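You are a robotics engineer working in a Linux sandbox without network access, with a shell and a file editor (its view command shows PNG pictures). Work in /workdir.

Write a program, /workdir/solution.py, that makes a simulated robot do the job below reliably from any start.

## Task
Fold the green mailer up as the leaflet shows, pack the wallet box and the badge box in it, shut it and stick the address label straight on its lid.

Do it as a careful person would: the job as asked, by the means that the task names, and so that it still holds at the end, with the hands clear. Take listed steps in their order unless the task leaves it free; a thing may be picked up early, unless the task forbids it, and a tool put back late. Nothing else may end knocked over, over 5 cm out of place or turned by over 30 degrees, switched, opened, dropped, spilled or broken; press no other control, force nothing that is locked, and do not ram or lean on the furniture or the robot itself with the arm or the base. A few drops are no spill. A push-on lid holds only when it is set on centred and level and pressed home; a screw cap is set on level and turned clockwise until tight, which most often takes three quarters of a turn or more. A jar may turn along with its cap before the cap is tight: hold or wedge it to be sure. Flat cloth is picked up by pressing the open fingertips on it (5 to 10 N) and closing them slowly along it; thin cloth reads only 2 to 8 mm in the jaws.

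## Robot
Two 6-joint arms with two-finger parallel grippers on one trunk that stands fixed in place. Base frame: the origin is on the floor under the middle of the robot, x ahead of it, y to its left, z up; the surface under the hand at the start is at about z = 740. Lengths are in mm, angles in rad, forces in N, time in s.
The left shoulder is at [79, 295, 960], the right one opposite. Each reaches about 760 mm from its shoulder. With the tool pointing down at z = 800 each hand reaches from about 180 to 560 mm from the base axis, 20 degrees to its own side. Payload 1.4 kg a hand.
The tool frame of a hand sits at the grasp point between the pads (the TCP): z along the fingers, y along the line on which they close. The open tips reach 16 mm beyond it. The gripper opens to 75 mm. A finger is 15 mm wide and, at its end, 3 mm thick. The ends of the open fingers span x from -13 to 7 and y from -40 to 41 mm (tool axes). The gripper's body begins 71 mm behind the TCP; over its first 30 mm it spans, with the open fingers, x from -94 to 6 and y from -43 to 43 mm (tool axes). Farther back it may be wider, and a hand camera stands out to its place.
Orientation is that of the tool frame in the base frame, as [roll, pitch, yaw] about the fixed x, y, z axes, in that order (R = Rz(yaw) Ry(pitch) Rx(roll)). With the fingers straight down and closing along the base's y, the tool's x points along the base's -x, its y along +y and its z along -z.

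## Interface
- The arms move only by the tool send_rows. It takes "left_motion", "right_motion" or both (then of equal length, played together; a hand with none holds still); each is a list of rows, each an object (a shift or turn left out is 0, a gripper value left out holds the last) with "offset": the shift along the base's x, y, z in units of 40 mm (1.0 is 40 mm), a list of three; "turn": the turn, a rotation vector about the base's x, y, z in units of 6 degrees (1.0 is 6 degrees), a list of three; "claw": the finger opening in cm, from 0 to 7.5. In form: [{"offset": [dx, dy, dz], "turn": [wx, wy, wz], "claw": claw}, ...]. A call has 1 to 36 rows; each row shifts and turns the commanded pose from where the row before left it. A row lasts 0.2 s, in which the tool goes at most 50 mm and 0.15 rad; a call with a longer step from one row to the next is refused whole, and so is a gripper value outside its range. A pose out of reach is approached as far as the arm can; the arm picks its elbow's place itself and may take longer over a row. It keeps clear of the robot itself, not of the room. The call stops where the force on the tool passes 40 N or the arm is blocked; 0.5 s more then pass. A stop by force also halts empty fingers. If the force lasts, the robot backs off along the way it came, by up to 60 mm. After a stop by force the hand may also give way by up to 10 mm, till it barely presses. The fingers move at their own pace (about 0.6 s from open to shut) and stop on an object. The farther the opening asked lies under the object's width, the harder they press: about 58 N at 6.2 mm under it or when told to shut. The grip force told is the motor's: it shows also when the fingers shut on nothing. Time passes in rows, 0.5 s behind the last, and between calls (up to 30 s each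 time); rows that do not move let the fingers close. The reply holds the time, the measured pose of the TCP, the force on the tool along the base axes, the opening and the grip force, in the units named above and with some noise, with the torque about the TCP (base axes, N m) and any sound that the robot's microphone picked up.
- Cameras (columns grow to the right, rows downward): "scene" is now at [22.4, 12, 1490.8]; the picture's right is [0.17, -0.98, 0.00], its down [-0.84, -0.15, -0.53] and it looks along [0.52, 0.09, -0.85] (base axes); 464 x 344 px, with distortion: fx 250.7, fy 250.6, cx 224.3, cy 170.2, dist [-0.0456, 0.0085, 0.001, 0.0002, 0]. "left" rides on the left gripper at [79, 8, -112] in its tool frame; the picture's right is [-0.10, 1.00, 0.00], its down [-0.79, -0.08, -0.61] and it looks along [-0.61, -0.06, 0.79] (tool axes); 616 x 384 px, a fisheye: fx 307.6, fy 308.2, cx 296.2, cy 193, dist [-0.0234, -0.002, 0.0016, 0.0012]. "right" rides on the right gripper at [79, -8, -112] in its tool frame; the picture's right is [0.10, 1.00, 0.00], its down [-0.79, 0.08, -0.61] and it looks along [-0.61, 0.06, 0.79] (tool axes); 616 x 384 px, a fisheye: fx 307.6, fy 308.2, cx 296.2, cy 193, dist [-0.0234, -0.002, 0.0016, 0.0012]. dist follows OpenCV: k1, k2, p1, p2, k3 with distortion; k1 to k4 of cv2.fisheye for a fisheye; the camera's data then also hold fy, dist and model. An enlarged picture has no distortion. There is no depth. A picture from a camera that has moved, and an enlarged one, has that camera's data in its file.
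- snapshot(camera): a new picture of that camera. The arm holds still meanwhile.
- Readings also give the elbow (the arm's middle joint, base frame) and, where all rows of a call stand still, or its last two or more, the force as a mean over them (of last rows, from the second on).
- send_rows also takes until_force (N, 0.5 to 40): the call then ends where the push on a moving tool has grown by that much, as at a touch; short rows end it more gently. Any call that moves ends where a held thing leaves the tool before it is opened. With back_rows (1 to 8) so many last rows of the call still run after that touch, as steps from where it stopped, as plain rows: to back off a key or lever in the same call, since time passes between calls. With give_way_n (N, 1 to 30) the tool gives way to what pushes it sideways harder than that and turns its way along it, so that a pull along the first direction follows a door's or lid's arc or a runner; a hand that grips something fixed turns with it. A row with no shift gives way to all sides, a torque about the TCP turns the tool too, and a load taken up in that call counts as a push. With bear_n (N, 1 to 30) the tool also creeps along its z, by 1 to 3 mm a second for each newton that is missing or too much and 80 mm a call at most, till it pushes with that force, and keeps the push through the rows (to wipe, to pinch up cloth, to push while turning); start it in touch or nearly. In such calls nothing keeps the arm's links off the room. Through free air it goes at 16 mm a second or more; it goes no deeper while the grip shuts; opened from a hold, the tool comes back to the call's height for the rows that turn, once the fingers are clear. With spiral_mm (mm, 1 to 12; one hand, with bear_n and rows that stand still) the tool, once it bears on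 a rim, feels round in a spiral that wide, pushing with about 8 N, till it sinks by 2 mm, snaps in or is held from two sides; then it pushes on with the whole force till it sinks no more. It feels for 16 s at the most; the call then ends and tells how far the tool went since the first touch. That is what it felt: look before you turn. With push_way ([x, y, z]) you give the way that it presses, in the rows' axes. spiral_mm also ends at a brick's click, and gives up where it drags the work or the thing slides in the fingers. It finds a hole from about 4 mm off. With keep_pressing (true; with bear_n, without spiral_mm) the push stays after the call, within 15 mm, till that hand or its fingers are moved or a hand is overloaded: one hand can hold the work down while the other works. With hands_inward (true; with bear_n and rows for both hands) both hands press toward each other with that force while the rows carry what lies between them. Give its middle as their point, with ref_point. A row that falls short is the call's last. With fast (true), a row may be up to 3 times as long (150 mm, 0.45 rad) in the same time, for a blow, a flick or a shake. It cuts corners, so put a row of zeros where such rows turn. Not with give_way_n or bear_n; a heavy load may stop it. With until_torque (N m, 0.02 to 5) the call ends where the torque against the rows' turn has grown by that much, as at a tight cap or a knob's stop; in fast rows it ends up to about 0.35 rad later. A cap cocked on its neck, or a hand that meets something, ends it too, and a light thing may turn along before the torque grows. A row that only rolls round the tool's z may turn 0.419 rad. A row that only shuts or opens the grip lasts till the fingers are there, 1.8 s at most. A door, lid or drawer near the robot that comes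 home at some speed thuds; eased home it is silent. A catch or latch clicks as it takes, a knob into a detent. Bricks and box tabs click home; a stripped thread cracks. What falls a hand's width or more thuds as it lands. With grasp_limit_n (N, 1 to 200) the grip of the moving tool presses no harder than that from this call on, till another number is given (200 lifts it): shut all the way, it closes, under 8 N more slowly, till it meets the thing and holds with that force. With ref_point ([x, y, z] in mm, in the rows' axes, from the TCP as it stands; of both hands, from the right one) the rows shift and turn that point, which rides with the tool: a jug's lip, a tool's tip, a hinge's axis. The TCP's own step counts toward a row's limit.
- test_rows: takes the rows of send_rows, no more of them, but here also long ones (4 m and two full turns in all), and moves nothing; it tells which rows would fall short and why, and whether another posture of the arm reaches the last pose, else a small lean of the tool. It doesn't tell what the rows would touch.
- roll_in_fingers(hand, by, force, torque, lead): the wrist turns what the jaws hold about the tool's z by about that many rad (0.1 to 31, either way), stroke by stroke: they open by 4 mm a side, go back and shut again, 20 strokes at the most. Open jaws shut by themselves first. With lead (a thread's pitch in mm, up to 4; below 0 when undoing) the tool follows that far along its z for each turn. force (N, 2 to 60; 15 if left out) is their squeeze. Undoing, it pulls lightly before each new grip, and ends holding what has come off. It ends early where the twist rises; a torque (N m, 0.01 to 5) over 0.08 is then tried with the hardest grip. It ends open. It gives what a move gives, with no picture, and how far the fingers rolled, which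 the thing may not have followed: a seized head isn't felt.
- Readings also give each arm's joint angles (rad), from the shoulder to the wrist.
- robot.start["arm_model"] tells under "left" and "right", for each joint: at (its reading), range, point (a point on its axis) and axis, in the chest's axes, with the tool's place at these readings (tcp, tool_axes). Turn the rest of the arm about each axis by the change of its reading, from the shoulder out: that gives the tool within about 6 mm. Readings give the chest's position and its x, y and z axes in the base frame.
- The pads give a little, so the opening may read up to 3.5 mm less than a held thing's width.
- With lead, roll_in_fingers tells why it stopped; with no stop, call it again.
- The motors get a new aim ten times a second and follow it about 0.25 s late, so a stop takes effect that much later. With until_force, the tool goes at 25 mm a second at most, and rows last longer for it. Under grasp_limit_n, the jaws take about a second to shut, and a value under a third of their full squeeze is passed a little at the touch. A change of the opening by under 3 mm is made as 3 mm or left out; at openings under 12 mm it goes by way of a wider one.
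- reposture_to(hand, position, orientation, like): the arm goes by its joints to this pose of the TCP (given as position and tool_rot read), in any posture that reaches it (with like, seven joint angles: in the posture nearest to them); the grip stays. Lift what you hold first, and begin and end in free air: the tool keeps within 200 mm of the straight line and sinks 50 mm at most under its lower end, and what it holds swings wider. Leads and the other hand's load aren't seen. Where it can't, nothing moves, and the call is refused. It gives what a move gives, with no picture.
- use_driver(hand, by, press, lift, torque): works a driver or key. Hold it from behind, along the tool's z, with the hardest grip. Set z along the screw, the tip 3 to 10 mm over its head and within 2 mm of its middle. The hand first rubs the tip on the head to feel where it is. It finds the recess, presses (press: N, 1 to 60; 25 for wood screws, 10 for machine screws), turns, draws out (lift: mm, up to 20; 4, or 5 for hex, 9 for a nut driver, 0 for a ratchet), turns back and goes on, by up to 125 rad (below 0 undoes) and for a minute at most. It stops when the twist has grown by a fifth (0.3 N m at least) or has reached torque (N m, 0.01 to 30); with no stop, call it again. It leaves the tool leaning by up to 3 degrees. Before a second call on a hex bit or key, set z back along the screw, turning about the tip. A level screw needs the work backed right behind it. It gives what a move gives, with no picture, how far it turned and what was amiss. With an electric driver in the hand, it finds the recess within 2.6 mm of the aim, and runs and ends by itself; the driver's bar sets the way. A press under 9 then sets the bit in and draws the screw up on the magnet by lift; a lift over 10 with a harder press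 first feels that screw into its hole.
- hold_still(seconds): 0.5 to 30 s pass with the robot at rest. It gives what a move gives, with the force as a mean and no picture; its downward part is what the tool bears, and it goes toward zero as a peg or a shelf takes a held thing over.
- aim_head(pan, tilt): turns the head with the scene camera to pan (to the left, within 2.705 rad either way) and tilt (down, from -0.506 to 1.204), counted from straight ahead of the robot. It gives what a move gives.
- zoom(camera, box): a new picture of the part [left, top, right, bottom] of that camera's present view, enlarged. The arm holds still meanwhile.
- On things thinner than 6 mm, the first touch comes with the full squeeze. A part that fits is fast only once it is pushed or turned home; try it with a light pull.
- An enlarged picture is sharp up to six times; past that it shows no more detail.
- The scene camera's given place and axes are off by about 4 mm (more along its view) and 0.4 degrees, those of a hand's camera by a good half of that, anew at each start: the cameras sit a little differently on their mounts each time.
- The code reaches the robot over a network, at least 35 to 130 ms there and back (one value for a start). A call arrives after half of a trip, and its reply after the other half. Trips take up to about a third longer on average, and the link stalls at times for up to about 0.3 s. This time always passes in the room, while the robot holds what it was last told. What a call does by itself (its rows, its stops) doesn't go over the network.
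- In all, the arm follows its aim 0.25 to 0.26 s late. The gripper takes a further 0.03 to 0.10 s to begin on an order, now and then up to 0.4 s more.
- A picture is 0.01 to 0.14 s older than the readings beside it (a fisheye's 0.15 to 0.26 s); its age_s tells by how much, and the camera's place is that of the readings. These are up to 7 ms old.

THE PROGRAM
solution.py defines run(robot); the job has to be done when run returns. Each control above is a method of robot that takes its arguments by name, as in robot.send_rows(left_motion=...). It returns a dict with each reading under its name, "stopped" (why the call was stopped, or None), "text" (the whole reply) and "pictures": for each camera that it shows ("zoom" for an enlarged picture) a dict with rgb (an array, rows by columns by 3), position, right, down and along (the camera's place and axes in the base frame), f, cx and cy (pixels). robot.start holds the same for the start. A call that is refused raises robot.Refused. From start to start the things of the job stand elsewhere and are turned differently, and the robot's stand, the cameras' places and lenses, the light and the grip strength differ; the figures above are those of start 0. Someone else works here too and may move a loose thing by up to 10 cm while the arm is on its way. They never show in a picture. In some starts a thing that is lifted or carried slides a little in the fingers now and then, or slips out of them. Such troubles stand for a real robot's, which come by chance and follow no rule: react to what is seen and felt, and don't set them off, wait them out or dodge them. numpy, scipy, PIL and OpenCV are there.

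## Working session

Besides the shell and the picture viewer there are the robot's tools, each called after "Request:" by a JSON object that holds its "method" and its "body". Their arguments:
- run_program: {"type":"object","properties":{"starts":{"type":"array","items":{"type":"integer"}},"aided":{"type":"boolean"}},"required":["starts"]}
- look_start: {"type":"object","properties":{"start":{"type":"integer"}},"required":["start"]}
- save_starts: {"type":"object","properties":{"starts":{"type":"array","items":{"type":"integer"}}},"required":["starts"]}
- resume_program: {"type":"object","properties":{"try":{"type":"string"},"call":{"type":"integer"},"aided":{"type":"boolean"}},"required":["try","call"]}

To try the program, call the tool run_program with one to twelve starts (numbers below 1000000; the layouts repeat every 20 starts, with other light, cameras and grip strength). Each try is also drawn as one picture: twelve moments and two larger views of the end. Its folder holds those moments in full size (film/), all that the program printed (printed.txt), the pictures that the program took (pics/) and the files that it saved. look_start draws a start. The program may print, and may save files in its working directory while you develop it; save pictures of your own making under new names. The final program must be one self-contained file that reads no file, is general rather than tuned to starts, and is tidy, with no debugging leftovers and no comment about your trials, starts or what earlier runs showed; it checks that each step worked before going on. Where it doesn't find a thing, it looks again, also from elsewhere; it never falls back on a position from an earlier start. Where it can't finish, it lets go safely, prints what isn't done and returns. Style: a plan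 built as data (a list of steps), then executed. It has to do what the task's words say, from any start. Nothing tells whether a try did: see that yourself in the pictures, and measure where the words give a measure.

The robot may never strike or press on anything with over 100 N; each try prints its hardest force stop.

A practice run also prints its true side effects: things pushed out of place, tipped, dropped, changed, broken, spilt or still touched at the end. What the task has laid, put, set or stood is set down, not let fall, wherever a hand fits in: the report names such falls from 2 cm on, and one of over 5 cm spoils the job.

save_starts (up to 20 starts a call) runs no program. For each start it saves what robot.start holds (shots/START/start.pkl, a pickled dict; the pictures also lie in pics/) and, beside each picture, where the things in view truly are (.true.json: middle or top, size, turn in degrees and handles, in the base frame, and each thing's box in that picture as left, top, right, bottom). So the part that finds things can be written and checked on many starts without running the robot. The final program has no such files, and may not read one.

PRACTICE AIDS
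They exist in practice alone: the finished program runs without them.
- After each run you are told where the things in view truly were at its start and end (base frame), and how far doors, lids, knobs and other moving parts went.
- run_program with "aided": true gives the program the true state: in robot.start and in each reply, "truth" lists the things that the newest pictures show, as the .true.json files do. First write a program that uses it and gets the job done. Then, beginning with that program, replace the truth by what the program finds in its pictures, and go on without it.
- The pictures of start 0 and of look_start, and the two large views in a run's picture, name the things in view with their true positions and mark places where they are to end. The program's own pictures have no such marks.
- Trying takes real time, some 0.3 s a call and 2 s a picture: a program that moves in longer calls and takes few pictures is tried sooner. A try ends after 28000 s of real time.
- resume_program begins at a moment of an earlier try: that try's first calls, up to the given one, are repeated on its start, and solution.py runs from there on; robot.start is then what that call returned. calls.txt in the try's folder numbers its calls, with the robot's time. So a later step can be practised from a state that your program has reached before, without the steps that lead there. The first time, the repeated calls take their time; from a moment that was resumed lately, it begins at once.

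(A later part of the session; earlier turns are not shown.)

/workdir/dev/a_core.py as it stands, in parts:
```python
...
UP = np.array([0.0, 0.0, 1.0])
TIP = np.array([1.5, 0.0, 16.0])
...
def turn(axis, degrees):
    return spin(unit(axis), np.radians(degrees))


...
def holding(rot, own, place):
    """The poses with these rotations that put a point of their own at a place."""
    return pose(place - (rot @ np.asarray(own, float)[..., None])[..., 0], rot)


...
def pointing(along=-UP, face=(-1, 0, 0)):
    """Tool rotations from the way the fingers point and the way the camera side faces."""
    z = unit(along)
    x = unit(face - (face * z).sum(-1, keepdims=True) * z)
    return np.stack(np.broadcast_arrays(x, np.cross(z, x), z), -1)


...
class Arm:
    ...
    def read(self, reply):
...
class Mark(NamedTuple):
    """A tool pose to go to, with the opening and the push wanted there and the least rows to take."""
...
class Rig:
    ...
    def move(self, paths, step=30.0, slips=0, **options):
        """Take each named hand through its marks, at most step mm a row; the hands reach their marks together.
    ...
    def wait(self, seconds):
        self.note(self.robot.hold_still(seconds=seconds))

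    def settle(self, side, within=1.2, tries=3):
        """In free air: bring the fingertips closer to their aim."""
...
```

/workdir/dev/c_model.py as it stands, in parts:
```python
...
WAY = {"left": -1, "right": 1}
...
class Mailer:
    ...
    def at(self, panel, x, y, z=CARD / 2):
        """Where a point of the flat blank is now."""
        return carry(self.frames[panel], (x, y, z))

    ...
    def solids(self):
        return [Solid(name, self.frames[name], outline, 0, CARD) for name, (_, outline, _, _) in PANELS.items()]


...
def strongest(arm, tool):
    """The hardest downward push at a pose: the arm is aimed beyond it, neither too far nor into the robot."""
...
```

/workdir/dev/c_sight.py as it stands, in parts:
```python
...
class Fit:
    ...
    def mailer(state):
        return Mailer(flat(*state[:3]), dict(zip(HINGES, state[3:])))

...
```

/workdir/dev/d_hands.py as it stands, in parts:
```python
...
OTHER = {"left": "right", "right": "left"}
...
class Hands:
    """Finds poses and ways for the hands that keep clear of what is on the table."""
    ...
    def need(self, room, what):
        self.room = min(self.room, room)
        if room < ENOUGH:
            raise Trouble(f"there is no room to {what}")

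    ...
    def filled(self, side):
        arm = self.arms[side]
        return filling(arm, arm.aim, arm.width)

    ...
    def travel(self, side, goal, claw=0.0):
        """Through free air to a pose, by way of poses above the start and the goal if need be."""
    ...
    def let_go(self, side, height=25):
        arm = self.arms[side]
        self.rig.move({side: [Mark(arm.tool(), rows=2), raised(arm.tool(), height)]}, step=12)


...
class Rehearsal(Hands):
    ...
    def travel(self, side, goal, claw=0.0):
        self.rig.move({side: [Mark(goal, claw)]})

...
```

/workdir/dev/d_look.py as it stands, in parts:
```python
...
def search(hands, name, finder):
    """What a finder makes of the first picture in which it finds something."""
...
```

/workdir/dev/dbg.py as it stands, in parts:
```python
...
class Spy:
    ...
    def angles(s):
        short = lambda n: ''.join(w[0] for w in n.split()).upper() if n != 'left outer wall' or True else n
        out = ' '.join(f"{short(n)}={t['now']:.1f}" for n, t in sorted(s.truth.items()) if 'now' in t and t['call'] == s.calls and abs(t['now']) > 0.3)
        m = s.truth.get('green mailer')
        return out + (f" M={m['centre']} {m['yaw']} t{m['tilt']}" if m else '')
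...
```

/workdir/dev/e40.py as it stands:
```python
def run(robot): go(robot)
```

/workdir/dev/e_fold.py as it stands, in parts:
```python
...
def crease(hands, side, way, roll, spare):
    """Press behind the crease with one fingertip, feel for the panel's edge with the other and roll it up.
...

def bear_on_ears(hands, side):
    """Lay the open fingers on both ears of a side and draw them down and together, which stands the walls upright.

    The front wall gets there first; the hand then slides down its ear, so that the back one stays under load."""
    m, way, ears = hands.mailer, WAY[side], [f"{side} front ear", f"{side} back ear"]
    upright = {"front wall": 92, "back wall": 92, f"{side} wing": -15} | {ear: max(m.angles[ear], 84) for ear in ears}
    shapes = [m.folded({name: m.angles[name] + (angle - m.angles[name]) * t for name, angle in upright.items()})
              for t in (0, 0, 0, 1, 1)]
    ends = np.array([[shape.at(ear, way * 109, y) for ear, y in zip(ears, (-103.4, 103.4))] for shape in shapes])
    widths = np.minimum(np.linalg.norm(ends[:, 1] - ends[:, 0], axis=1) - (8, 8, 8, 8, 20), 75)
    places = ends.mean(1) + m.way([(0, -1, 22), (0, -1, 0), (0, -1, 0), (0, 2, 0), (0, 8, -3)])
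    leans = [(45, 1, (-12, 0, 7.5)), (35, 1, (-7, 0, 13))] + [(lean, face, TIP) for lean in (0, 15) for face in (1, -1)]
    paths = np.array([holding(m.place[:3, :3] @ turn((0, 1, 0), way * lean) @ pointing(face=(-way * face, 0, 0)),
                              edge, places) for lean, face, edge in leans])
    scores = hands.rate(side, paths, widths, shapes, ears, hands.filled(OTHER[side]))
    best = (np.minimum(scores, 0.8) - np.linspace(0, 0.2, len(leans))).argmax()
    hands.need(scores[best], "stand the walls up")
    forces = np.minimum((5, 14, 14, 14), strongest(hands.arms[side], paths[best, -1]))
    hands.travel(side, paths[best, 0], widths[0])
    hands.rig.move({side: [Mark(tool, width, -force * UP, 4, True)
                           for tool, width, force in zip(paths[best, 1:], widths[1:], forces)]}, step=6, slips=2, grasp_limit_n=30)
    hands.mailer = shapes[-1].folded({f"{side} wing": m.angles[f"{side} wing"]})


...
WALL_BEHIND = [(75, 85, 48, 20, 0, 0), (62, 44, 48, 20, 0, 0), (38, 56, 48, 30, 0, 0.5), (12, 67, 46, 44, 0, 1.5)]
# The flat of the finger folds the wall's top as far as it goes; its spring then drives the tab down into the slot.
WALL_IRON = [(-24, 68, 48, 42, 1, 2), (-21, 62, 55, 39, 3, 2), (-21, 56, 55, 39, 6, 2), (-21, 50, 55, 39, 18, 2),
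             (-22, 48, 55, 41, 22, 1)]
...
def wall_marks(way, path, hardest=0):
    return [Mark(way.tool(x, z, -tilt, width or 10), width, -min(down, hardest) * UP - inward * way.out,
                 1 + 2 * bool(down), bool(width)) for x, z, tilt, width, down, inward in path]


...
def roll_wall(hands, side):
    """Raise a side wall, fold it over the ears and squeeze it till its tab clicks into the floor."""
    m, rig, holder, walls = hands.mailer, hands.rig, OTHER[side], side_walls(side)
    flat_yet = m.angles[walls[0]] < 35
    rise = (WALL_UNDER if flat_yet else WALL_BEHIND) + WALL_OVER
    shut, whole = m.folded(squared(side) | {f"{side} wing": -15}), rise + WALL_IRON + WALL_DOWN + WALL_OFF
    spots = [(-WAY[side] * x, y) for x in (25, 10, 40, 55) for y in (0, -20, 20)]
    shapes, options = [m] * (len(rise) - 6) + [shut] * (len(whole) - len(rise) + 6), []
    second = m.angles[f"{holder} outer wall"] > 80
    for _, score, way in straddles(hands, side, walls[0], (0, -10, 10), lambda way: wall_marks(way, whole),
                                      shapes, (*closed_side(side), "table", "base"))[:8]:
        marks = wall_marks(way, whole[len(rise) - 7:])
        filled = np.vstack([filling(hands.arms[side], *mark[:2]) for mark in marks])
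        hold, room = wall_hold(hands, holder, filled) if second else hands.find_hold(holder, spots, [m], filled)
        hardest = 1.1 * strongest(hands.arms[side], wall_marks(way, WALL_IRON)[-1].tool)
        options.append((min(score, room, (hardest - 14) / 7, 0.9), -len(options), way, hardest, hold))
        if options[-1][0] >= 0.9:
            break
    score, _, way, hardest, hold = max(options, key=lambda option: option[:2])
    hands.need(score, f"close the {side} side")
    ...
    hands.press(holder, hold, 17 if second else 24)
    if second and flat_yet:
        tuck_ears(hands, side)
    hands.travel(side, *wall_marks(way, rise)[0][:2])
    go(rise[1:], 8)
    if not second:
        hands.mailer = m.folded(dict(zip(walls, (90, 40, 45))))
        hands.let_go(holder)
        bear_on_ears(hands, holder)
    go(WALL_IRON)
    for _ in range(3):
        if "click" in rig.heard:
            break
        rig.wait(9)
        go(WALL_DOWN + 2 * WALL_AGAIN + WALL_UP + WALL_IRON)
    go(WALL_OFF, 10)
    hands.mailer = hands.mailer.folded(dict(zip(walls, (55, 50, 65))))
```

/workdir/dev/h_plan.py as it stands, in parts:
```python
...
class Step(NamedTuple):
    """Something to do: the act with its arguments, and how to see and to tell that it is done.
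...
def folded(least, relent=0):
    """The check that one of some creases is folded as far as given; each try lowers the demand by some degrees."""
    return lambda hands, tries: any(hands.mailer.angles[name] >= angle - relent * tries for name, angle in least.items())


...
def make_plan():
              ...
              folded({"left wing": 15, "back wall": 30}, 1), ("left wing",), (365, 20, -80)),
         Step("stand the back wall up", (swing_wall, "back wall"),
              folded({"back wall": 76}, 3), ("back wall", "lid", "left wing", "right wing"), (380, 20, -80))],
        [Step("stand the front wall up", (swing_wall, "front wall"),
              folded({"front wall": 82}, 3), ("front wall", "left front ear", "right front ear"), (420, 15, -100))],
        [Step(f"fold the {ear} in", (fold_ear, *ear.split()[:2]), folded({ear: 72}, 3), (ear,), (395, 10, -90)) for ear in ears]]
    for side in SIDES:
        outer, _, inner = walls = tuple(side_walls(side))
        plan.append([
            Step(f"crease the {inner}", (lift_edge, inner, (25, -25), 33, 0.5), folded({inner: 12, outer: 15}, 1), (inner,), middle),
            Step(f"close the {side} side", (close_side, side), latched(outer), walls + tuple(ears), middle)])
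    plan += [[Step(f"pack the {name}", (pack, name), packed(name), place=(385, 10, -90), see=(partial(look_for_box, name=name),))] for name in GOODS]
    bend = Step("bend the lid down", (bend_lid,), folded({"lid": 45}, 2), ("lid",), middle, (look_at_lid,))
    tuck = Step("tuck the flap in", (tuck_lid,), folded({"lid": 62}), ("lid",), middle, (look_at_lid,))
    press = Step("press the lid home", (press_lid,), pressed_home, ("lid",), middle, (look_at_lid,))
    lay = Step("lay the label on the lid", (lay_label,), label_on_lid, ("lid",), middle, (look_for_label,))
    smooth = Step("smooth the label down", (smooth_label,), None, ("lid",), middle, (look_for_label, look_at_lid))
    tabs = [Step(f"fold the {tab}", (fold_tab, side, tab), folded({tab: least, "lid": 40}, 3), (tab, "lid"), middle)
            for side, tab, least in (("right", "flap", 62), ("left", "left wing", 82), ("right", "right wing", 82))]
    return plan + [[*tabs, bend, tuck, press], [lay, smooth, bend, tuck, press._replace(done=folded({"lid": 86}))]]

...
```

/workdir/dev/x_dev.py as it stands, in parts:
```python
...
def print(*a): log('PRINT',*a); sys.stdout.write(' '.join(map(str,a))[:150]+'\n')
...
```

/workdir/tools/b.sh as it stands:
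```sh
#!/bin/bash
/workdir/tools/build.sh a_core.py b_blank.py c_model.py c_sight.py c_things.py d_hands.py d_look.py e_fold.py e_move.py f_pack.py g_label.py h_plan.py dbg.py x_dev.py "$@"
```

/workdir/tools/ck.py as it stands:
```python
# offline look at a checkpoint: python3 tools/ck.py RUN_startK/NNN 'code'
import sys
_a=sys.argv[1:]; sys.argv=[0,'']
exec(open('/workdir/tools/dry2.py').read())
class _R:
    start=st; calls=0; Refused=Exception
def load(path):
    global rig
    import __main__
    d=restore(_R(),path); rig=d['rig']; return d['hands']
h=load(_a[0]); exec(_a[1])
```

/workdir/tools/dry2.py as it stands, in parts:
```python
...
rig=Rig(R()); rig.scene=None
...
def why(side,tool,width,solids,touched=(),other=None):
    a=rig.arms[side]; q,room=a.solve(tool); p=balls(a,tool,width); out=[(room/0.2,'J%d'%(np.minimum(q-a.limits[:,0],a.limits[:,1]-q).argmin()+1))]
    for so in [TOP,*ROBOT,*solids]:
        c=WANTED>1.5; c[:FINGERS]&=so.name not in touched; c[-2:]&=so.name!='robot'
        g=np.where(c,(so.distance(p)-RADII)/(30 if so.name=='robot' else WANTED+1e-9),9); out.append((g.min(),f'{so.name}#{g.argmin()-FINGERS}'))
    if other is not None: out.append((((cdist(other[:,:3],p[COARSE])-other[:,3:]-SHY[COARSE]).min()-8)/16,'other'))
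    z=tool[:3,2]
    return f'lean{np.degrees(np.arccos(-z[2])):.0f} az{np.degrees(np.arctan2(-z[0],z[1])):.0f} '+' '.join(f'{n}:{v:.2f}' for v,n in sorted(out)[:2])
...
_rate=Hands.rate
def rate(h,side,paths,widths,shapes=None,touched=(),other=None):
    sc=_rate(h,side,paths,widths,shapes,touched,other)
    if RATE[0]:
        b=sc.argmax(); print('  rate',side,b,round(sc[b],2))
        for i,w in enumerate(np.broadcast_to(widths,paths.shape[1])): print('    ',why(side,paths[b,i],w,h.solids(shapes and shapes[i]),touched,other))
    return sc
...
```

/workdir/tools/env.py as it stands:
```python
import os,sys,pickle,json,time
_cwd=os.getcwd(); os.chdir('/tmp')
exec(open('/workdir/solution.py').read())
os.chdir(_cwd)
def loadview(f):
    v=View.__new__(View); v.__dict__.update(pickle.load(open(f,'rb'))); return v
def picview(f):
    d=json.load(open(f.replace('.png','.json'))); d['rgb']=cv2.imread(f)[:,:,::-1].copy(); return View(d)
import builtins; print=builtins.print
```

```bash
cd /workdir; sed -n 1,45p dev/c_model.py; cat tools/mont.py; ls runs/101_start212 runs/101_start212/pics | head -40; sed -n '/^class Arm/,/^class View/p' dev/a_core.py | grep -n "def \|\"\"\"" 
```

```text
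# ---------------------------------------------------------------- the mailer in space

def mailer_panels():
    """Each panel's parent, outline on the flat blank, and a point on and the way across its crease."""
    def box(x0, x1, y0, y1):
        return [(x0, y0), (x1, y0), (x1, y1), (x0, y1)]

    panels = {
        "base": (None, box(-83.1, 83.1, -51.5, 51.5), (0, 0), (0, 1)),
        "front wall": ("base", box(-80, 80, -110.3, -51.5), (0, -51.5), (0, -1)),
        "back wall": ("base", box(-80, 80, 51.5, 111), (0, 51.5), (0, 1)),
        "lid": ("back wall", box(-72, 72, 111, 210.5), (0, 111), (0, 1)),
        "flap": ("lid", [(-67.5, 210.5), (67.5, 210.5), (67.5, 248), (61, 258), (50, 262), (-50, 262), (-61, 258),
                         (-67.5, 248)], (0, 210.5), (0, 1))}
    ear = [(79.8, 54.5), (127.3, 55.5), (127.3, 92.7), (102.5, 107), (79.8, 108.4)]
    right_half = {
        "front ear": ("front wall", [(x, -y) for x, y in ear[::-1]], (79.8, -80)),
        "back ear": ("back wall", ear, (79.8, 80)),
        "outer wall": ("base", box(83.1, 142.3, -52.7, 52.7), (83.1, 0)),
        "wall top": ("outer wall", box(142.3, 149.1, -50, 50), (142.3, 0)),
        "inner wall": ("wall top", [(149.1, -48.5), (206, -45.7), (206, 45.7), (149.1, 48.5)], (149.1, 0)),
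        "wing": ("lid", [(71.5, 113), (86, 116), (100, 126), (121.7, 155), (121.7, 185.3), (71.5, 203)], (71.5, 160))}
    for side, way in (("left", -1), ("right", 1)):
        for name, (parent, outline, (x, y)) in right_half.items():
            panels[f"{side} {name}"] = (parent if parent in panels else f"{side} {parent}",
                                        [(way * a, b) for a, b in outline[::way]], (way * x, y), (way, 0))
    return {name: (parent, np.array(outline, float), np.array([*at, CARD / 2]), np.array([*out, 0.0]))
            for name, (parent, outline, at, out) in panels.items()}


PANELS = mailer_panels()
WAY = {"left": -1, "right": 1}


class Solid:
    """A convex outline with a thickness: from low to high along the z of its frame."""

    def __init__(self, name, frame, outline, low, high):
        self.name, self.frame, self.outline, self.low, self.high = name, frame, np.array(outline, float), low, high
        edges = np.roll(self.outline, -1, 0) - self.outline
        normals = np.c_[unit(edges[:, ::-1] * (1, -1)), np.zeros(len(edges))]
        planes = np.vstack([normals, UP]) @ frame[:3, :3].T
        offsets = np.r_[(normals[:, :2] * self.outline).sum(1), (low + high) / 2] + planes @ frame[:3, 3]
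import sys
from PIL import Image, ImageDraw
def mont(files,out,cols=3,scale=1.0):
    import os; files=[f for f in files if os.path.exists(f)]
    if not files: return Image.new('RGB',(8,8)).save(out)
    ims=[Image.open(f).convert('RGB') for f in files]
    ims=[im.resize((int(im.width*scale),int(im.height*scale)),Image.LANCZOS) for im in ims]
    w=max(i.width for i in ims);h=max(i.height for i in ims)
    rows=(len(ims)+cols-1)//cols
    W=Image.new('RGB',(w*min(cols,len(ims)),h*rows))
    for i,im in enumerate(ims):
        d=ImageDraw.Draw(im); d.text((3,3),'/'.join(files[i].split('/')[-1:]),fill=(255,0,255))
        W.paste(im,((i%cols)*w,(i//cols)*h))
    W.save(out)
if __name__=='__main__':
    mont(sys.argv[4:],sys.argv[1],int(sys.argv[2]),float(sys.argv[3]))
runs/101_start212:
266.pkl
277SEEN.png
277SEEN.view
288SEEN.png
288SEEN.view
364SEEN.png
364SEEN.view
364x.pkl
calls.txt
film
film.png
log.txt
pics
printed.txt
solution.py

runs/101_start212/pics:
316_zoom.json
316_zoom.png
328_zoom.json
328_zoom.png
340_zoom.json
340_zoom.png
419_zoom.json
419_zoom.png
2:    """Kinematics of one arm, with what is known of its joint errors and friction."""
14:    def __init__(self, start, side):
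33:    def read(self, reply):
44:    def chain(self, q):
45:        """The tool's pose, and a point and the direction of each joint's axis."""
54:    def solve(self, target):
55:        """Joint angles for tool poses, and how far (rad) they stay from their ends."""
72:    def forward(self, q):
73:        """Tool poses for joint angles, and the places of shoulder, elbow, knuckle, wrist and wrist motor."""
76:        def link(pitch):
87:    def weight(self, q):
88:        """Rough gravity torque on each joint (N m)."""
95:    def true_joints(self, q, slack, errors):
98:    def foot(self, errors):
99:        """The motion from where the arm is said to be mounted to where it is."""
102:    def true_tool(self, q, slack, errors):
105:    def tool(self):
106:        """Where the tool truly is."""
109:    def tip(self):
112:    def lens(self, errors=None):
113:        """The camera's pose in the tool frame."""
116:    def miss(self):
117:        """From where the fingertips are to where they are wanted."""
120:    def push(self):
121:        """The force that the fingertips exert, from how far the joints are wound up."""
127:    def row(self, target, force):
128:        """The row that takes the tool to a true pose, allowing for friction, play and a wanted push."""
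142:    def learn_friction(self):
143:        """After a move through free air: note how far each joint trails."""
149:    def restart(self):
150:        """Plan on from where the tool is."""
```

```bash
cd /workdir
cp -r dev dev_bak_ctx15
python3 - <<'E'
import re
s=open('/workdir/dev/e_fold.py').read()
a=s.index('def bear_on_ears'); b=s.index('# The flat of the finger folds')
s=s[:a]+'''def bear_on_ears(hands, side, *ends):
    """Lay the fingers' edges on one or both ears of a side and draw them down and toward the middle.

    That stands their walls upright, which brings the ears' tops below the fold of the side walls."""
    m, way, both = hands.mailer, WAY[side], len(ends) > 1
    ears = {f"{side} {end} ear": -1 if end == "front" else 1 for end in ends}
    upright = {f"{end} wall": 92 for end in ends} | {ear: max(m.angles[ear], 84) for ear in ears} | {f"{side} wing": -15}
    shapes = [m.folded({name: m.angles[name] + (angle - m.angles[name]) * t for name, angle in upright.items()})
              for t in (0, 0, 0, 1, 1)]
    spots = np.array([[shape.at(ear, way * 109, sign * 103.4) for ear, sign in ears.items()] for shape in shapes])
    widths = (np.linalg.norm(spots[:, -1] - spots[:, 0], axis=1) - (6, 6, 6, 8, 20)).clip(0, 75)
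    onward = (0, 0, 0, 1, 4) if both else -sum(ears.values()) * np.array([0, 0, 1, 3, 9])
    places = spots.mean(1) + m.way(np.c_[np.zeros(5), onward, (22, 0, 0, 0, -3)])
    leans = [(45, 1, (-12, 0, 7.5)), (35, 1, (-7, 0, 13))] + [(lean, face, TIP) for lean in (0, 15) for face in (1, -1)]
    paths = np.array([holding(m.place[:3, :3] @ turn((0, 1, 0), way * lean) @ pointing(face=(-way * face, 0, 0)),
                              edge, places) for lean, face, edge in leans])
    scores = hands.rate(side, paths, widths, shapes, tuple(ears), hands.filled(OTHER[side]))
    best = (np.minimum(scores, 0.8) - np.linspace(0, 0.2, len(leans))).argmax()
    hands.need(scores[best], "stand the walls up")
    forces = np.minimum((5, 14, 14, 14) if both else (4, 9, 9, 7), strongest(hands.arms[side], paths[best, -1]))
    hands.travel(side, paths[best, 0], widths[0])
    hands.rig.settle(side, 3, 2)
    hands.rig.move({side: [Mark(tool, width, -force * UP, 4, True)
                           for tool, width, force in zip(paths[best, 1:], widths[1:], forces)]}, step=6, slips=2, grasp_limit_n=30)
    hands.mailer = shapes[-1].folded({f"{side} wing": m.angles[f"{side} wing"]})


def right_wall(hands, end):
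    """Folding its ears leaves a wall leaning back, by the friction in its crease. Tip it upright once."""
    bear_on_ears(hands, "right", end)
    hands.rig.wait(3)
    hands.let_go("right", 35)
    hands.mailer = hands.mailer.folded({f"{end} wall": 80})


# The way of the jaws that close a side. Each mark holds the inner fingertip's place (outward from the outer wall's
# crease and above the table), the hand's tilt, the opening, and the push downward and inward.
# The fingertip doesn't slide on the card under load, so it keeps its distance from the crease that is to fold.
WALL_UNDER = [(140, 16, 50, 0, 0, 0), (127, 7, 50, 0, 0, 0), (108, 7, 50, 0, 0, 0), (104, 20, 50, 0, 0, 0),
              (97, 39, 50, 0, 0, 0), (79, 67, 48, 10, 0, 0), (48, 91, 46, 20, 0, 0.5), (4, 103, 44, 20, 0, 1),
              (50, 90, 46, 20, 0, 0)]
WALL_BEHIND = [(90, 58, 48, 20, 0, 0), (66, 40, 50, 20, 0, 0), (48, 61, 48, 30, 0, 0.5), (22, 75, 46, 44, 0, 1)]
# Pushed close above the wall's top and drawn away from it, it is this that folds, and not the inner wall.
WALL_OVER = [(-8, 77, 46, 50, 0, 2), (-18, 76, 44, 52, 1, 3.5), (-27, 73, 40, 54, 2.5, 3), (-35, 68, 35, 56, 3, 2),
             (-42, 62, 30, 58, 3.5, 0.5), (-39, 69, 33, 56, 2, 0)]
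'''+s[b:]
s=s.replace("WALL_IRON = [(-24, 68, 48, 42, 1, 2), (-21, 62, 55, 39, 3, 2),","WALL_IRON = [(-30, 67, 45, 46, 1, 2), (-21, 61, 55, 39, 2, 2),")
s=s.replace("rise = (WALL_UNDER if flat_yet else WALL_BEHIND) + WALL_OVER","rise = WALL_UNDER * flat_yet + WALL_BEHIND + WALL_OVER")
s=s.replace("[m] * (len(rise) - 6) + [shut] * (len(whole) - len(rise) + 6), []","[m] * (len(rise) - 7) + [shut] * (len(whole) - len(rise) + 7), []")
s=s.replace("marks = wall_marks(way, whole[len(rise) - 7:])","marks = wall_marks(way, whole[len(rise) - 8:])")
s=s.replace("bear_on_ears(hands, holder)",'bear_on_ears(hands, holder, "front", "back")')
open('/workdir/dev/e_fold.py','w').write(s)
s=open('/workdir/dev/h_plan.py').read()
s=s.replace('''        plan.append([
            Step(f"crease the {inner}", (lift_edge, inner, (25, -25), 33, 0.5), folded({inner: 12, outer: 15}, 1), (inner,), middle),
''','''        plan.append([
            Step(f"crease the {inner}", (lift_edge, inner, (25, -25), 33, 0.5), folded({inner: 12, outer: 15}, 1), (inner,), middle),
            *(Step(f"tip the {end} wall upright", (right_wall, end), folded({f"{end} wall": least}, 4), (f"{end} wall",), middle)
              for end, least in (("back", 75), ("front", 80)) if side == "left"),
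''')
open('/workdir/dev/h_plan.py','w').write(s)
E
sed -i 's/def right_wall/def tip_wall/' dev/e_fold.py; sed -i 's/(right_wall, end)/(tip_wall, end)/' dev/h_plan.py
tools/b.sh e40.py; for c in 100_start212/266 100_start210/300 100_start202/354; do python3 tools/ck.py $c "print({short(k):round(v) for k,v in h.mailer.angles.items()})"; done
python3 tools/dry2.py "
RATE[0]=True; VERB[0]=True
_r=rate
def rate2(h,side,paths,widths,shapes=None,touched=(),other=None):
    sc=_rate(h,side,paths,widths,shapes,touched,other); b=sc.argmax()
    w=[why(side,paths[b,i],w,h.solids(shapes and shapes[i]),touched,other) for i,w in enumerate(np.broadcast_to(widths,paths.shape[1]))]
    k=np.argsort([float(x.split()[2].split(':')[1]) for x in w])[:3]
    print('  rate',side,round(sc[b],2),[(int(i),w[i]) for i in k]); return sc
Hands.rate=rate2
for x,y,yaw in ((410,10,-90),(370,10,-90),(410,10,-75),(410,10,-105)):
    print(x,y,yaw,room('close the left side',x,y,yaw))
"
```

```text
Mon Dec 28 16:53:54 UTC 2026
{'B': 0, 'FW': 71, 'BW': 61, 'L': 3, 'F': 0, 'LFE': 76, 'LBE': 80, 'LOW': -3, 'LWT': 3, 'LIW': 13, 'LW': -2, 'RFE': 77, 'RBE': 80, 'ROW': -4, 'RWT': 6, 'RIW': 0, 'RW': 0}
{'B': 0, 'FW': 77, 'BW': 65, 'L': 1, 'F': 0, 'LFE': 79, 'LBE': 81, 'LOW': -3, 'LWT': 6, 'LIW': 24, 'LW': -2, 'RFE': 81, 'RBE': 79, 'ROW': -4, 'RWT': 3, 'RIW': 4, 'RW': -1}
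{'B': 0, 'FW': 75, 'BW': 63, 'L': 0, 'F': 4, 'LFE': 80, 'LBE': 80, 'LOW': -5, 'LWT': 3, 'LIW': 18, 'LW': 0, 'RFE': 78, 'RBE': 80, 'ROW': -5, 'RWT': 6, 'RIW': 3, 'RW': 0}Traceback (most recent call last):
  File "/workdir/tools/dry2.py", line 77, in <module>
    exec(sys.argv[1])
    ~~~~^^^^^^^^^^^^^
  File "<string>", line 11, in <module>
  File "/workdir/tools/dry2.py", line 49, in room
    return Rehearsal(h,h.mailer.place).room_for(*STEPS[what].act)
           ~~~~~~~~~~~~~~~~~~~~~~~~~~~~~~~~~~~~^^^^^^^^^^^^^^^^^^
  File "<string>", line 1265, in room_for
  File "<string>", line 1819, in close_side
  File "<string>", line 1835, in roll_wall
  File "<string>", line 1522, in straddles
  File "<string>", line 7, in rate2
IndexError: list index out of range
```

```bash
cd /workdir; cat > tools/why.py <<'E'
VERB[0]=True
def rate2(h,side,paths,widths,shapes=None,touched=(),other=None):
    sc=_rate(h,side,paths,widths,shapes,touched,other); b=sc.argmax()
    w=[why(side,paths[b,i],w,h.solids(shapes and shapes[i]),touched,other) for i,w in enumerate(np.broadcast_to(widths,paths.shape[1]))]
    k=np.argsort([float(re.search(r':(-?[\d.]+)',x)[1]) for x in w])[:3]
    print('  rate',side,round(sc[b],2),[(int(i),w[i]) for i in k]); return sc
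Hands.rate=rate2
E
python3 tools/dry2.py "
exec(open('/workdir/tools/why.py').read())
for x,y,yaw in ((410,10,-90),(370,10,-90),(410,10,-75),(410,10,-105)):
    print(x,y,yaw,room('close the left side',x,y,yaw))
"; sed -n '/^def ease/,/^def thread/p' dev/c_model.py; sed -n '/^def make_room/,/^def /p' dev/e_move.py
```

```text
  rate left 0.81 [(29, 'lean30 az-90 lid#6:0.87 left wing#7:0.96'), (27, 'lean30 az-90 lid#6:0.88 left wing#7:0.89'), (28, 'lean30 az-90 lid#6:0.88 left wing#7:0.92')]
   need close the left side 0.73
  rate right 0.86 [(3, 'lean35 az0 J6:0.86 right wing#2:1.29'), (4, 'lean35 az0 J6:0.88 right wing#2:1.07'), (1, 'lean35 az0 J6:0.93 right wing#-24:1.90')]
   need stand the walls up 0.86
410 10 -90 0.7348100147512149
  rate left 0.48 [(29, 'lean30 az-90 lid#6:0.87 left wing#7:0.96'), (27, 'lean30 az-90 lid#6:0.88 left wing#7:0.89'), (28, 'lean30 az-90 lid#6:0.88 left wing#7:0.92')]
   need close the left side 0.44
  rate right 0.68 [(3, 'lean35 az0 J6:0.68 right wing#2:1.29'), (4, 'lean35 az0 J6:0.69 right wing#2:1.07'), (1, 'lean35 az0 J6:0.74 right wing#-24:1.90')]
   need stand the walls up 0.67
370 10 -90 0.44409223955343613
  rate left -0.31 [(27, 'lean20 az-75 left wing#7:-1.51 lid#6:-1.48'), (25, 'lean22 az-101 lid#6:-1.50 left wing#7:-1.27'), (28, 'lean20 az-75 left wing#7:-1.49 lid#6:-1.47')]
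   need close the left side -0.31
410 10 -75 -0.3083802064259847
  rate left 0.9 [(29, 'lean40 az-105 left wall top#1:1.03 left inner wall#1:1.15'), (1, 'lean61 az-147 table#2:1.22 J5:3.05'), (2, 'lean61 az-147 table#2:1.22 J5:3.19')]
   need close the left side 0.75
  rate right -0.36 [(4, 'lean15 az-15 lid#6:-0.36 flap#6:-0.29'), (3, 'lean15 az-15 lid#6:-0.12 flap#6:-0.11'), (2, 'lean15 az-15 right wing#-1:2.15 lid#-3:2.30')]
   need stand the walls up -0.36
410 10 -105 -0.36388397216796875
def ease(arm, tools, width, solids, touched=(), tips=False, other=None):
    """How easily an arm takes tool poses: 1 where joints and gaps have the room wanted, below 0 where they lack it.

    The fingers may meet the solids named in touched, and with tips their ends may meet anything.
    other is the other arm's filling."""
    shape, tools = tools.shape[:-2], tools.reshape(-1, 4, 4)
    score = np.minimum(arm.solve(tools)[1] / 0.2, AMPLE)
    left = np.flatnonzero(score > -0.5)
    points = np.swapaxes(balls(arm, tools[left], width), 0, 1).astype(np.float32)
    wanted = WANTED if tips else np.maximum(WANTED, 10)
    for solid in [TOP, *ROBOT, *solids]:
        counted = wanted > 1.5
        counted[:FINGERS] &= solid.name not in touched
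        counted[-2:] &= solid.name != "robot"
        gaps = solid.distance(points[counted]) - RADII[counted, None]
        found = (gaps / (30 if solid.name == "robot" else wanted[counted, None])).min(0)
        score[left] = np.minimum(score[left], found)
        if tips and (found < -0.5).any():
            left, points = left[found > -0.5], points[:, found > -0.5]
    for ball in COARSE if other is not None and len(left) else ():
        low, high = points[ball].min(0), points[ball].max(0)
        near = other[np.linalg.norm(other[:, :3] - other[:, :3].clip(low, high), axis=1) < other[:, 3] + SHY[ball] + 32]
        if len(near):
            apart = (cdist(near[:, :3], points[ball]) - near[:, 3:]).min(0)
            score[left] = np.minimum(score[left], (apart - SHY[ball] - 8) / 16)
    return score.reshape(shape)


def strongest(arm, tool):
    """The hardest downward push at a pose: the arm is aimed beyond it, neither too far nor into the robot."""
    q = arm.solve(tool)[0]
    _, points, axes = arm.chain(q)
    levers = np.cross(axes, carry(tool, TIP) - points)
    wind = -levers[:, 2] / arm.STIFFNESS
    forces = np.linspace(0, min(112 / np.linalg.norm(wind @ levers), 0.38 / np.linalg.norm(wind @ axes)), 12)
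    aims = arm.forward(q + forces[:, None] * wind)[0]
    return forces[(ROBOT[0].distance(balls(arm, aims, 0)) - RADII)[:, :-2].min(1) > 8].max(initial=2)


def all_rotations(steepest=80):
    """Tool rotations, evenly spread, that lean from straight down by at most so many degrees."""
    rots = []
    for lean in range(0, steepest + 1, 10):
        for heading in np.linspace(0, 360, max(1, round(30 * np.sin(np.radians(lean)))), endpoint=False):
            rots += list(turn(UP, heading) @ turn((0, 1, 0), lean) @ turn(UP, np.arange(0, 360, 20) - heading)
                         @ pointing())
    return np.array(rots)


def thread(scores, rots, step=25):
def make_room(hands, best, act, *args):
    """Unless a step has room where the mailer lies, slide that toward a place near the step's best one where it has."""
    place, scale = hands.mailer.place, (45, 60, 20)
    here = np.r_[place[:2, 3], best[2] + wrap(yaw_of(place) - best[2])]
    room = Rehearsal(hands, place).room_for(act, *args) - (clearance(hands, here) < -5)
    if room > 0.5:
        return False
    spots = best + np.array(list(product(range(-120, 61, 15), range(-80, 161, 20), range(-30, 31, 5))), float)
    costs = np.linalg.norm((spots - best) / scale, axis=1) + 0.3 * (16 - clearance(hands, spots)).clip(0)
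    goal = None
    for count in range(40):
        spot = spots[costs.argmin()]
        found = Rehearsal(hands, flat(*spot)).room_for(act, *args)
        if found > max(room + 0.1, ENOUGH):
            corner = first_leg(hands, here, spot, spots[::9])
            stops = (flat(*stop) for stop in (corner, (here + corner) / 2))
            stop = next((stop for stop in stops if Rehearsal(hands, place).room_for(drag, stop) > ENOUGH), None)
            if stop is not None:
                goal, room = stop, found
        if room > 0.75 - 0.02 * count:
            break
        costs += 2.5 * np.exp(-1.5 * np.linalg.norm((spots - spot) / scale, axis=1) ** 2)
    if goal is not None:
        drag(hands, goal)
    return goal is not None


def parking(hands, name, places):
```

```bash
cd /workdir; cat tools/cl.sh; echo; tools/cl.sh 106_start215 'fold the flap' 1 | cut -c1-130; tools/cl.sh 106_start215 'fold the flap' 2 | cut -c1-130;  tools/cl.sh 108_start211 'fold the flap' 1 | cut -c1-130; tools/cl.sh 107_start218 'fold the flap' 1 | cut -c1-130
```

```text
#!/bin/bash
# first attempt at a step: tools/cl.sh 100_start210 'close the left' [nth]
awk -v k="$2" -v n="${3:-1}" '/^==/{if(on)exit; if(index($0,k)&&++c==n)on=1} on' /workdir/runs/$1/log.txt | sed -e 's/  */ /g' -e 's/\[ /[/g' -e 's/\.0\b//g' -e 's/\.\([] ]\)/\1/g' -e 's/ the / /g' | cut -c1-${W:-170}

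== 380 fold flap t1399 cpu1
 need fold flap 1.02
 need hold lid 1.42
381 mv l -131,51,182 m-1,2,1 f0,0,0 w36 BW=89 FW=89 L=-0 LBE=89 LFE=89 LIW=85 LLW=4 LOW=89 LWT=94 M=[394,110,742]-81 RLW=-0 TF=-0 
382 mv l -57,51,119 m-2,2,3 f1,0,-5 w2 M=[393,111,742]-81
383 mv r 10,92,218 m5,-2,3 f0,0,0 w10 M=[393,110,742]-81
384 mv r 16,76,193 m-1,-2,6 f1,0,1 w10 
385 mv r 15,48,190 m0,1,9 f1,-3,0 w10 L=1 LLW=1 M=[391,111,742]-83 RWT=94 TF=20
386 mv r 15,46,189 m0,-3,6 f2,-3,-1 w19 L=2 TF=26
387 mv r 15,50,191 m0,-9,-2 f2,-3,-1 w32 FW=89 M=[390,111,742]-84 TF=28
388 mv r 15,49,191 m0,-9,-2 f2,-4,-1 w32 
389 mv r 15,48,190 m0,-8,-1 f3,-4,-1 w32 BW=90
390 mv r 16,47,189 m-1,-7,0 f3,-5,-1 w32 TF=29
391 mv r 15,53,187 m0,-14,-8 f2,-3,-3 w42 TF=31
392 mv r 15,51,185 m0,-13,-6 f2,-4,-4 w42 LLW=2 TF=32
393 mv r 15,52,185 m0,-13,-6 f2,-4,-4 w42 
394 mv r 15,52,185 m0,-13,-6 f2,-4,-4 w42 
395 mv r 16,61,176 m-1,-21,-10 f-1,-1,-7 w44 L=1 RWT=94 TF=36
396 mv r 16,61,175 m-1,-21,-9 f0,-2,-7 w44 
397 mv r 16,61,174 m-1,-21,-9 f0,-2,-7 w44 
398 mv r 16,61,174 m-1,-21,-9 f0,-2,-7 w44 
399 mv r 20,71,162 m-5,-31,-11 f-1,0,-6 w44 TF=41
400 mv r 19,71,162 m-4,-31,-13 f0,-2,-2 w41 TF=42
402 mv r 22,48,213 m-7,-24,0 f1,-4,2 w72 FW=89 L=0 M=[386,108,742]-85 TF=34
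403 mv r 542,-213,216 m-3,1,4 f0,0,0 w1 L=-1 LLW=1 M=[388,107,742]-83 TF=22
404 mv l -131,52,179 m-1,2,4 f-2,-1,1 w36 M=[389,107,742]-82
405 mv l -359,-71,220 m-1,0,0 f0,0,1 w0 
SEEN F=21 [386 107] -82 [389, 107, 742] -82 fit 11,11
== 406 fold flap t0 cpu5
 need fold flap 1.5
 need hold lid 1.41
407 mv l -130,49,183 m-2,2,0 f1,0,-1 w36 RLW=-0
408 mv l -56,51,121 m-3,0,1 f1,0,-5 w2 L=0 LLW=0 M=[390,107,742]-83
409 mv r 12,61,228 m3,0,0 f0,0,0 w10 
410 mv r 16,56,195 m-1,-2,7 f1,0,1 w10 
411 mv r 17,41,187 m-2,-1,9 f1,-2,-2 w19 L=2 M=[389,107,741]-84 RWT=94 TF=36
412 mv r 18,43,188 m-3,-6,0 f1,-2,-1 w32 LLW=1 M=[388,107,741]-85 TF=40
413 mv r 16,49,186 m-1,-13,-7 f0,-1,-3 w42 M=[388,107,742]-85 TF=42
414 mv r 16,49,185 m-1,-13,-7 f0,-2,-4 w42 M=[388,107,741]-85
415 mv r 16,48,184 m-1,-12,-6 f0,-2,-5 w42 TF=44
416 mv r 16,45,182 m-1,-9,-3 f0,-3,-6 w41 TF=50
417 mv r 17,46,171 m-2,-8,-6 f-2,1,-8 w44 M=[388,107,742]-85 TF=83
418 mv r 18,44,161 m-3,-7,4 f0,0,-6 w47 TF=107
419 mv r 28,33,124 m-13,5,27 f1,1,-1 w44 L=1 LLW=0 M=[390,106,742]-83 RBE=89 TF=133
420 mv r 27,33,123 m-12,4,26 f-1,0,0 w43 TF=136
422 mv r 17,24,208 m-2,-4,4 f1,-1,2 w72 FW=89 LFE=89 M=[391,106,742]-83 TF=81
423 mv r 545,-195,220 m-4,2,0 f0,0,0 w0 M=[390,106,742]-83
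424 mv l -131,48,179 m-1,2,4 f-2,-1,1 w36 M=[390,106,741]-83
425 mv l -361,-76,220 m0,1,0 f0,0,1 w0 
SEEN F=80 [388 106] -83 [390, 106, 741] -83 fit 14,14
== 364 fold flap t1369 cpu1
 need fold flap 1.48
 need hold lid 1.17
365 mv l -132,55,186 m0,-1,-3 f1,0,0 w36 BW=89 FW=89 L=-1 LBE=89 LFE=89 LIW=85 LLW=-3 LOW=89 LWT=93 M=[402,8,742]-89 RLW=-0 t0
366 mv l -60,53,121 m1,0,1 f1,1,-6 w2 LLW=-0 M=[403,7,742]-89
367 mv r 16,93,222 m-1,-4,-2 f0,0,0 w10 
368 mv r 17,76,193 m-2,-3,5 f0,0,1 w10 
369 mv r 18,48,189 m-3,1,9 f0,-2,0 w10 L=1 LLW=1 M=[400,9,742]-91 RWT=94 TF=13
370 mv r 19,49,189 m-4,-6,5 f1,-3,-1 w20 FW=89 LLW=2 M=[400,9,742]-92 TF=14
371 mv r 19,53,189 m-4,-13,-3 f0,-2,-2 w32 BW=90 L=2 M=[399,9,742]-93 TF=16
372 mv r 19,51,188 m-4,-11,-3 f0,-3,-3 w32 
373 mv r 19,51,188 m-4,-11,-2 f0,-4,-4 w32 TF=17
374 mv r 20,50,186 m-5,-10,-1 f0,-4,-4 w32 
375 mv r 20,57,179 m-5,-17,-4 f-1,-3,-6 w42 RWT=94 TF=20
376 mv r 20,57,177 m-5,-17,-3 f-1,-3,-6 w42 TF=21
377 mv r 20,57,178 m-5,-17,-3 f-1,-4,-6 w42 
378 mv r 20,56,178 m-5,-17,-3 f-1,-4,-6 w42 
379 mv r 20,65,164 m-5,-25,-4 f-1,-2,-7 w44 M=[398,9,742]-93 TF=25
380 mv r 23,71,150 m-8,-31,-3 f-2,0,-5 w44 L=1 TF=30
381 mv r 22,71,149 m-7,-31,-4 f-1,-2,-2 w41 
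383 mv r 27,53,201 m-12,-29,5 f0,-4,2 w72 BW=91 FW=89 L=0 LLW=3 M=[391,5,742]-94 TF=25
384 mv r 463,-150,218 m-1,1,2 f0,0,1 w2 BW=90 L=-1 LLW=1 M=[394,2,742]-91 TF=14
385 mv l -132,53,180 m0,0,3 f-1,0,1 w36 LLW=0 M=[395,2,742]-91
386 mv l -449,-140,221 m2,-1,-1 f0,0,-1 w0 RFE=89 ROW=89 RWT=94
SEEN F=13? LW=1 [403 3] -91 [395, 2, 742] -91 fit 9,9
== 426 fold flap t1532 cpu2
 need fold flap 1
 need hold lid 1.43
427 mv l -132,59,185 m0,-4,-2 f1,0,0 w36 BW=89 FW=89 L=-1 LBE=89 LFE=89 LIW=85 LLW=-4 LOW=89 LWT=93 M=[392,106,742]-81 RLW=-0 t0
428 mv l -58,52,119 m-1,1,3 f0,0,-5 w2 LLW=-0
429 mv r 14,90,226 m1,1,-5 f-1,1,-1 w10 M=[392,105,742]-81
430 mv r 15,77,202 m0,-3,-3 f-1,1,0 w10 L=-0
431 mv r 15,51,200 m0,-2,-1 f-1,-1,-2 w10 L=0 LLW=1 M=[390,106,742]-82 TF=15
432 mv r 15,48,198 m0,-3,-2 f0,-3,-2 w19 L=1 M=[390,106,742]-83 TF=23
433 mv r 15,49,199 m0,-8,-10 f1,-2,-3 w32 TF=27
434 mv r 15,46,197 m0,-5,-8 f1,-3,-4 w32 M=[389,106,742]-83 TF=31
435 mv r 15,42,193 m0,0,-4 f0,-4,-4 w32 TF=39
436 mv r 18,32,174 m-3,8,5 f0,-1,-4 w42 LLW=2 RWT=94 TF=82
437 mv r 20,36,155 m-5,5,10 f-2,1,-5 w45 TF=110
438 mv r 18,38,144 m-3,3,8 f-1,2,-3 w45 L=0 LLW=1 M=[391,105,742]-82 TF=125 t1
439 mv r 13,38,146 m2,2,3 f-1,1,-2 w42 M=[392,105,742]-82 t0
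441 mv r 17,25,210 m-2,0,3 f1,0,1 w72 FW=89 LLW=0 M=[392,105,742]-81 TF=74
442 mv r 537,-209,223 m-4,-2,-3 f0,0,-2 w0 L=-0
443 mv l -131,55,184 m-1,0,-1 f-1,0,0 w36 M=[393,105,742]-81
444 mv l -367,-74,221 m0,-1,-1 f0,0,0 w0 
SEEN F=72 LW=-1 [395 102] -81 [393, 105, 742] -81 fit 11,11
```

```bash
cd /workdir; W=120 tools/cl.sh 105_start206 'fold the right wing' 1 | tail -22;  W=120 tools/cl.sh 105_start206 'fold the right wing' 2 | tail -20; W=120 tools/cl.sh 107_start218 'fold the right wing' 1 | tail -20
```

```text
 need hold mailer down 1.16
418 mv l -20,1,66 m0,1,-1 f0,2,-2 w0 BW=89 FW=89 L=-0 LBE=89 TF=74
419 mv l -23,-4,38 m3,6,3 f1,4,-14 w0 RIW=84
420 mv r 128,92,110 m1,-4,1 f0,0,0 w10 RLW=-1
421 mv r 106,73,109 m2,-2,2 f0,0,0 w10 RWT=94
422 mv r 106,46,106 m2,1,4 f0,-1,0 w10 BW=91 L=6 RLW=10
423 mv r 104,44,107 m-2,-3,3 f-3,-1,-1 w20 L=9 RLW=15
424 mv r 95,41,109 m-1,-3,1 f-3,-1,-1 w32 L=8 M=[424,11,741]-90 RLW=33
425 mv r 84,44,111 m-3,-7,-2 f-4,-1,-1 w41 L=12 RLW=44
426 mv r 81,45,113 m0,-8,-3 f-4,-1,-1 w41 L=11 RLW=50
427 mv r 73,52,114 m-6,-14,-5 f-6,-1,-1 w44 L=14 RLW=46
428 mv r 73,52,115 m-6,-14,-5 f-7,-1,-1 w44 M=[424,12,741]-90 RLW=45
429 mv r 72,51,115 m-6,-13,-5 f-7,-1,-1 w44 
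430 mv r 72,52,115 m-5,-14,-6 f-7,-1,-1 w44 M=[424,12,741]-91 RLW=43
431 mv r 56,65,123 m-9,-25,-13 f-7,-1,-2 w44 L=11 M=[427,20,741]-88 RLW=27
432 mv r 47,75,119 m-18,-35,-9 f-8,-1,-2 w38 L=10 M=[432,27,741]-83
433 mv r 48,68,115 m-18,-28,-5 f-6,-3,-1 w32 L=14
435 mv r 93,22,113 m1,-1,-4 f0,0,-1 w72 L=10 M=[426,28,741]-88 RLW=26
436 mv r 464,-158,221 m0,1,-1 f0,0,0 w14 BW=90 RIW=84
437 mv l -24,7,70 m4,-5,-4 f0,0,0 w0 M=[427,28,741]-88 TF=60
438 mv l -449,-146,227 m3,-3,-7 f0,0,0 w0 
SEEN L=15? F=58? RW=26? [421 27] -88 [427, 28, 741] -88 fit 17,18
 need hold mailer down 0.23
457 mv l -3,-1,64 m3,3,2 f1,2,-2 w0 BW=89 FW=89 L=12 LIW=86 RIW=84 RWT=94 TF=74
458 mv l -4,-3,37 m4,5,4 f1,3,-12 w0 RFE=89 ROW=89
459 mv r 138,53,110 m1,0,0 f0,0,0 w10 RLW=26
460 mv r 112,50,110 m0,-1,0 f0,0,0 w10 
461 mv r 101,32,104 m4,6,5 f0,0,0 w20 BW=90 RLW=38
462 mv r 96,35,107 m0,0,2 f-1,0,0 w32 L=13 RLW=45
463 mv r 87,41,109 m-2,-6,0 f-2,0,-1 w42 BW=91 L=18 RLW=50
464 mv r 81,46,109 m-10,-11,0 f-5,0,-2 w46 L=21 RLW=49
465 mv r 81,46,109 m-9,-11,0 f-6,0,-2 w46 
466 mv r 79,48,110 m-7,-12,-2 f-6,0,-2 w46 L=20 M=[445,15,741]-89
467 mv r 78,48,110 m-6,-13,-2 f-7,0,-2 w46 
468 mv r 63,59,115 m-11,-23,-7 f-6,0,-2 w43 L=17 M=[447,22,741]-86 RLW=28
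469 mv r 33,61,125 m1,-24,-17 f-2,0,-1 w40 L=19 RLW=27
470 mv r 32,56,123 m1,-20,-14 f0,-1,-1 w31 M=[447,22,741]-87
472 mv r 102,29,115 m0,-10,-8 f0,-1,0 w72 FW=90 M=[443,11,741]-101 RLW=36
473 mv r 462,-183,221 m1,-1,-1 f0,0,1 w0 BW=90 L=12 LBE=89
474 mv l -2,1,66 m2,1,0 f0,0,0 w0 LLW=87 TF=65
476 mv l -449,-167,219 m3,2,1 f0,0,0 w0 RLW=27
SEEN F=63? [437 10] -101 [443, 11, 741] -101 fit 15,15
 need fold right wing 0.64
 need hold mailer down 1.25
467 mv l -21,3,65 m1,-1,1 f1,1,-1 w1 BW=89 RWT=94
468 mv l -22,-1,39 m2,3,1 f1,3,-14 w0 M=[394,105,741]-81 RIW=84
469 mv r 132,87,112 m-1,1,-2 f-1,0,0 w10 RLW=-0
470 mv r 111,74,113 m-1,-2,-3 f0,0,1 w10 RWT=94
471 mv r 108,44,109 m2,3,1 f-1,-1,0 w10 BW=91 L=5 RLW=16
472 mv r 108,44,110 m-1,-2,-1 f-2,-1,0 w20 L=6 M=[393,105,741]-81 RLW=20
473 mv r 103,42,113 m-3,-4,-3 f-3,0,0 w32 L=5 RLW=34
474 mv r 101,41,113 m-1,-2,-3 f-3,-1,0 w32 RLW=38
475 mv r 89,36,113 m1,1,-3 f-4,1,-1 w42 L=4 RLW=68
476 mv r 75,37,114 m1,1,-4 f-3,1,0 w46 L=2 RLW=95
477 mv r 59,46,116 m-3,-5,-6 f-3,1,-1 w43 BW=90 L=-0 RLW=129
478 mv r 41,46,116 m-3,-6,-6 f-3,1,-1 w39 L=-1 RLW=147 TF=74
479 mv r 38,44,115 m-1,-5,-5 f-2,1,0 w30 BW=89 L=-0 RLW=151
481 mv r 110,26,112 m-1,-4,-2 f1,0,0 w72 LLW=88 RLW=90
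482 mv r 533,-213,217 m-2,-2,3 f0,0,0 w0 RIW=84
483 mv l -20,4,66 m0,-2,0 f0,-2,2 w1 M=[394,105,741]-81 TF=74
485 mv l -368,-74,220 m0,0,0 f0,0,0 w1 
SEEN RW=91? [396 103] -82 [394, 105, 741] -81 fit 14,14
```

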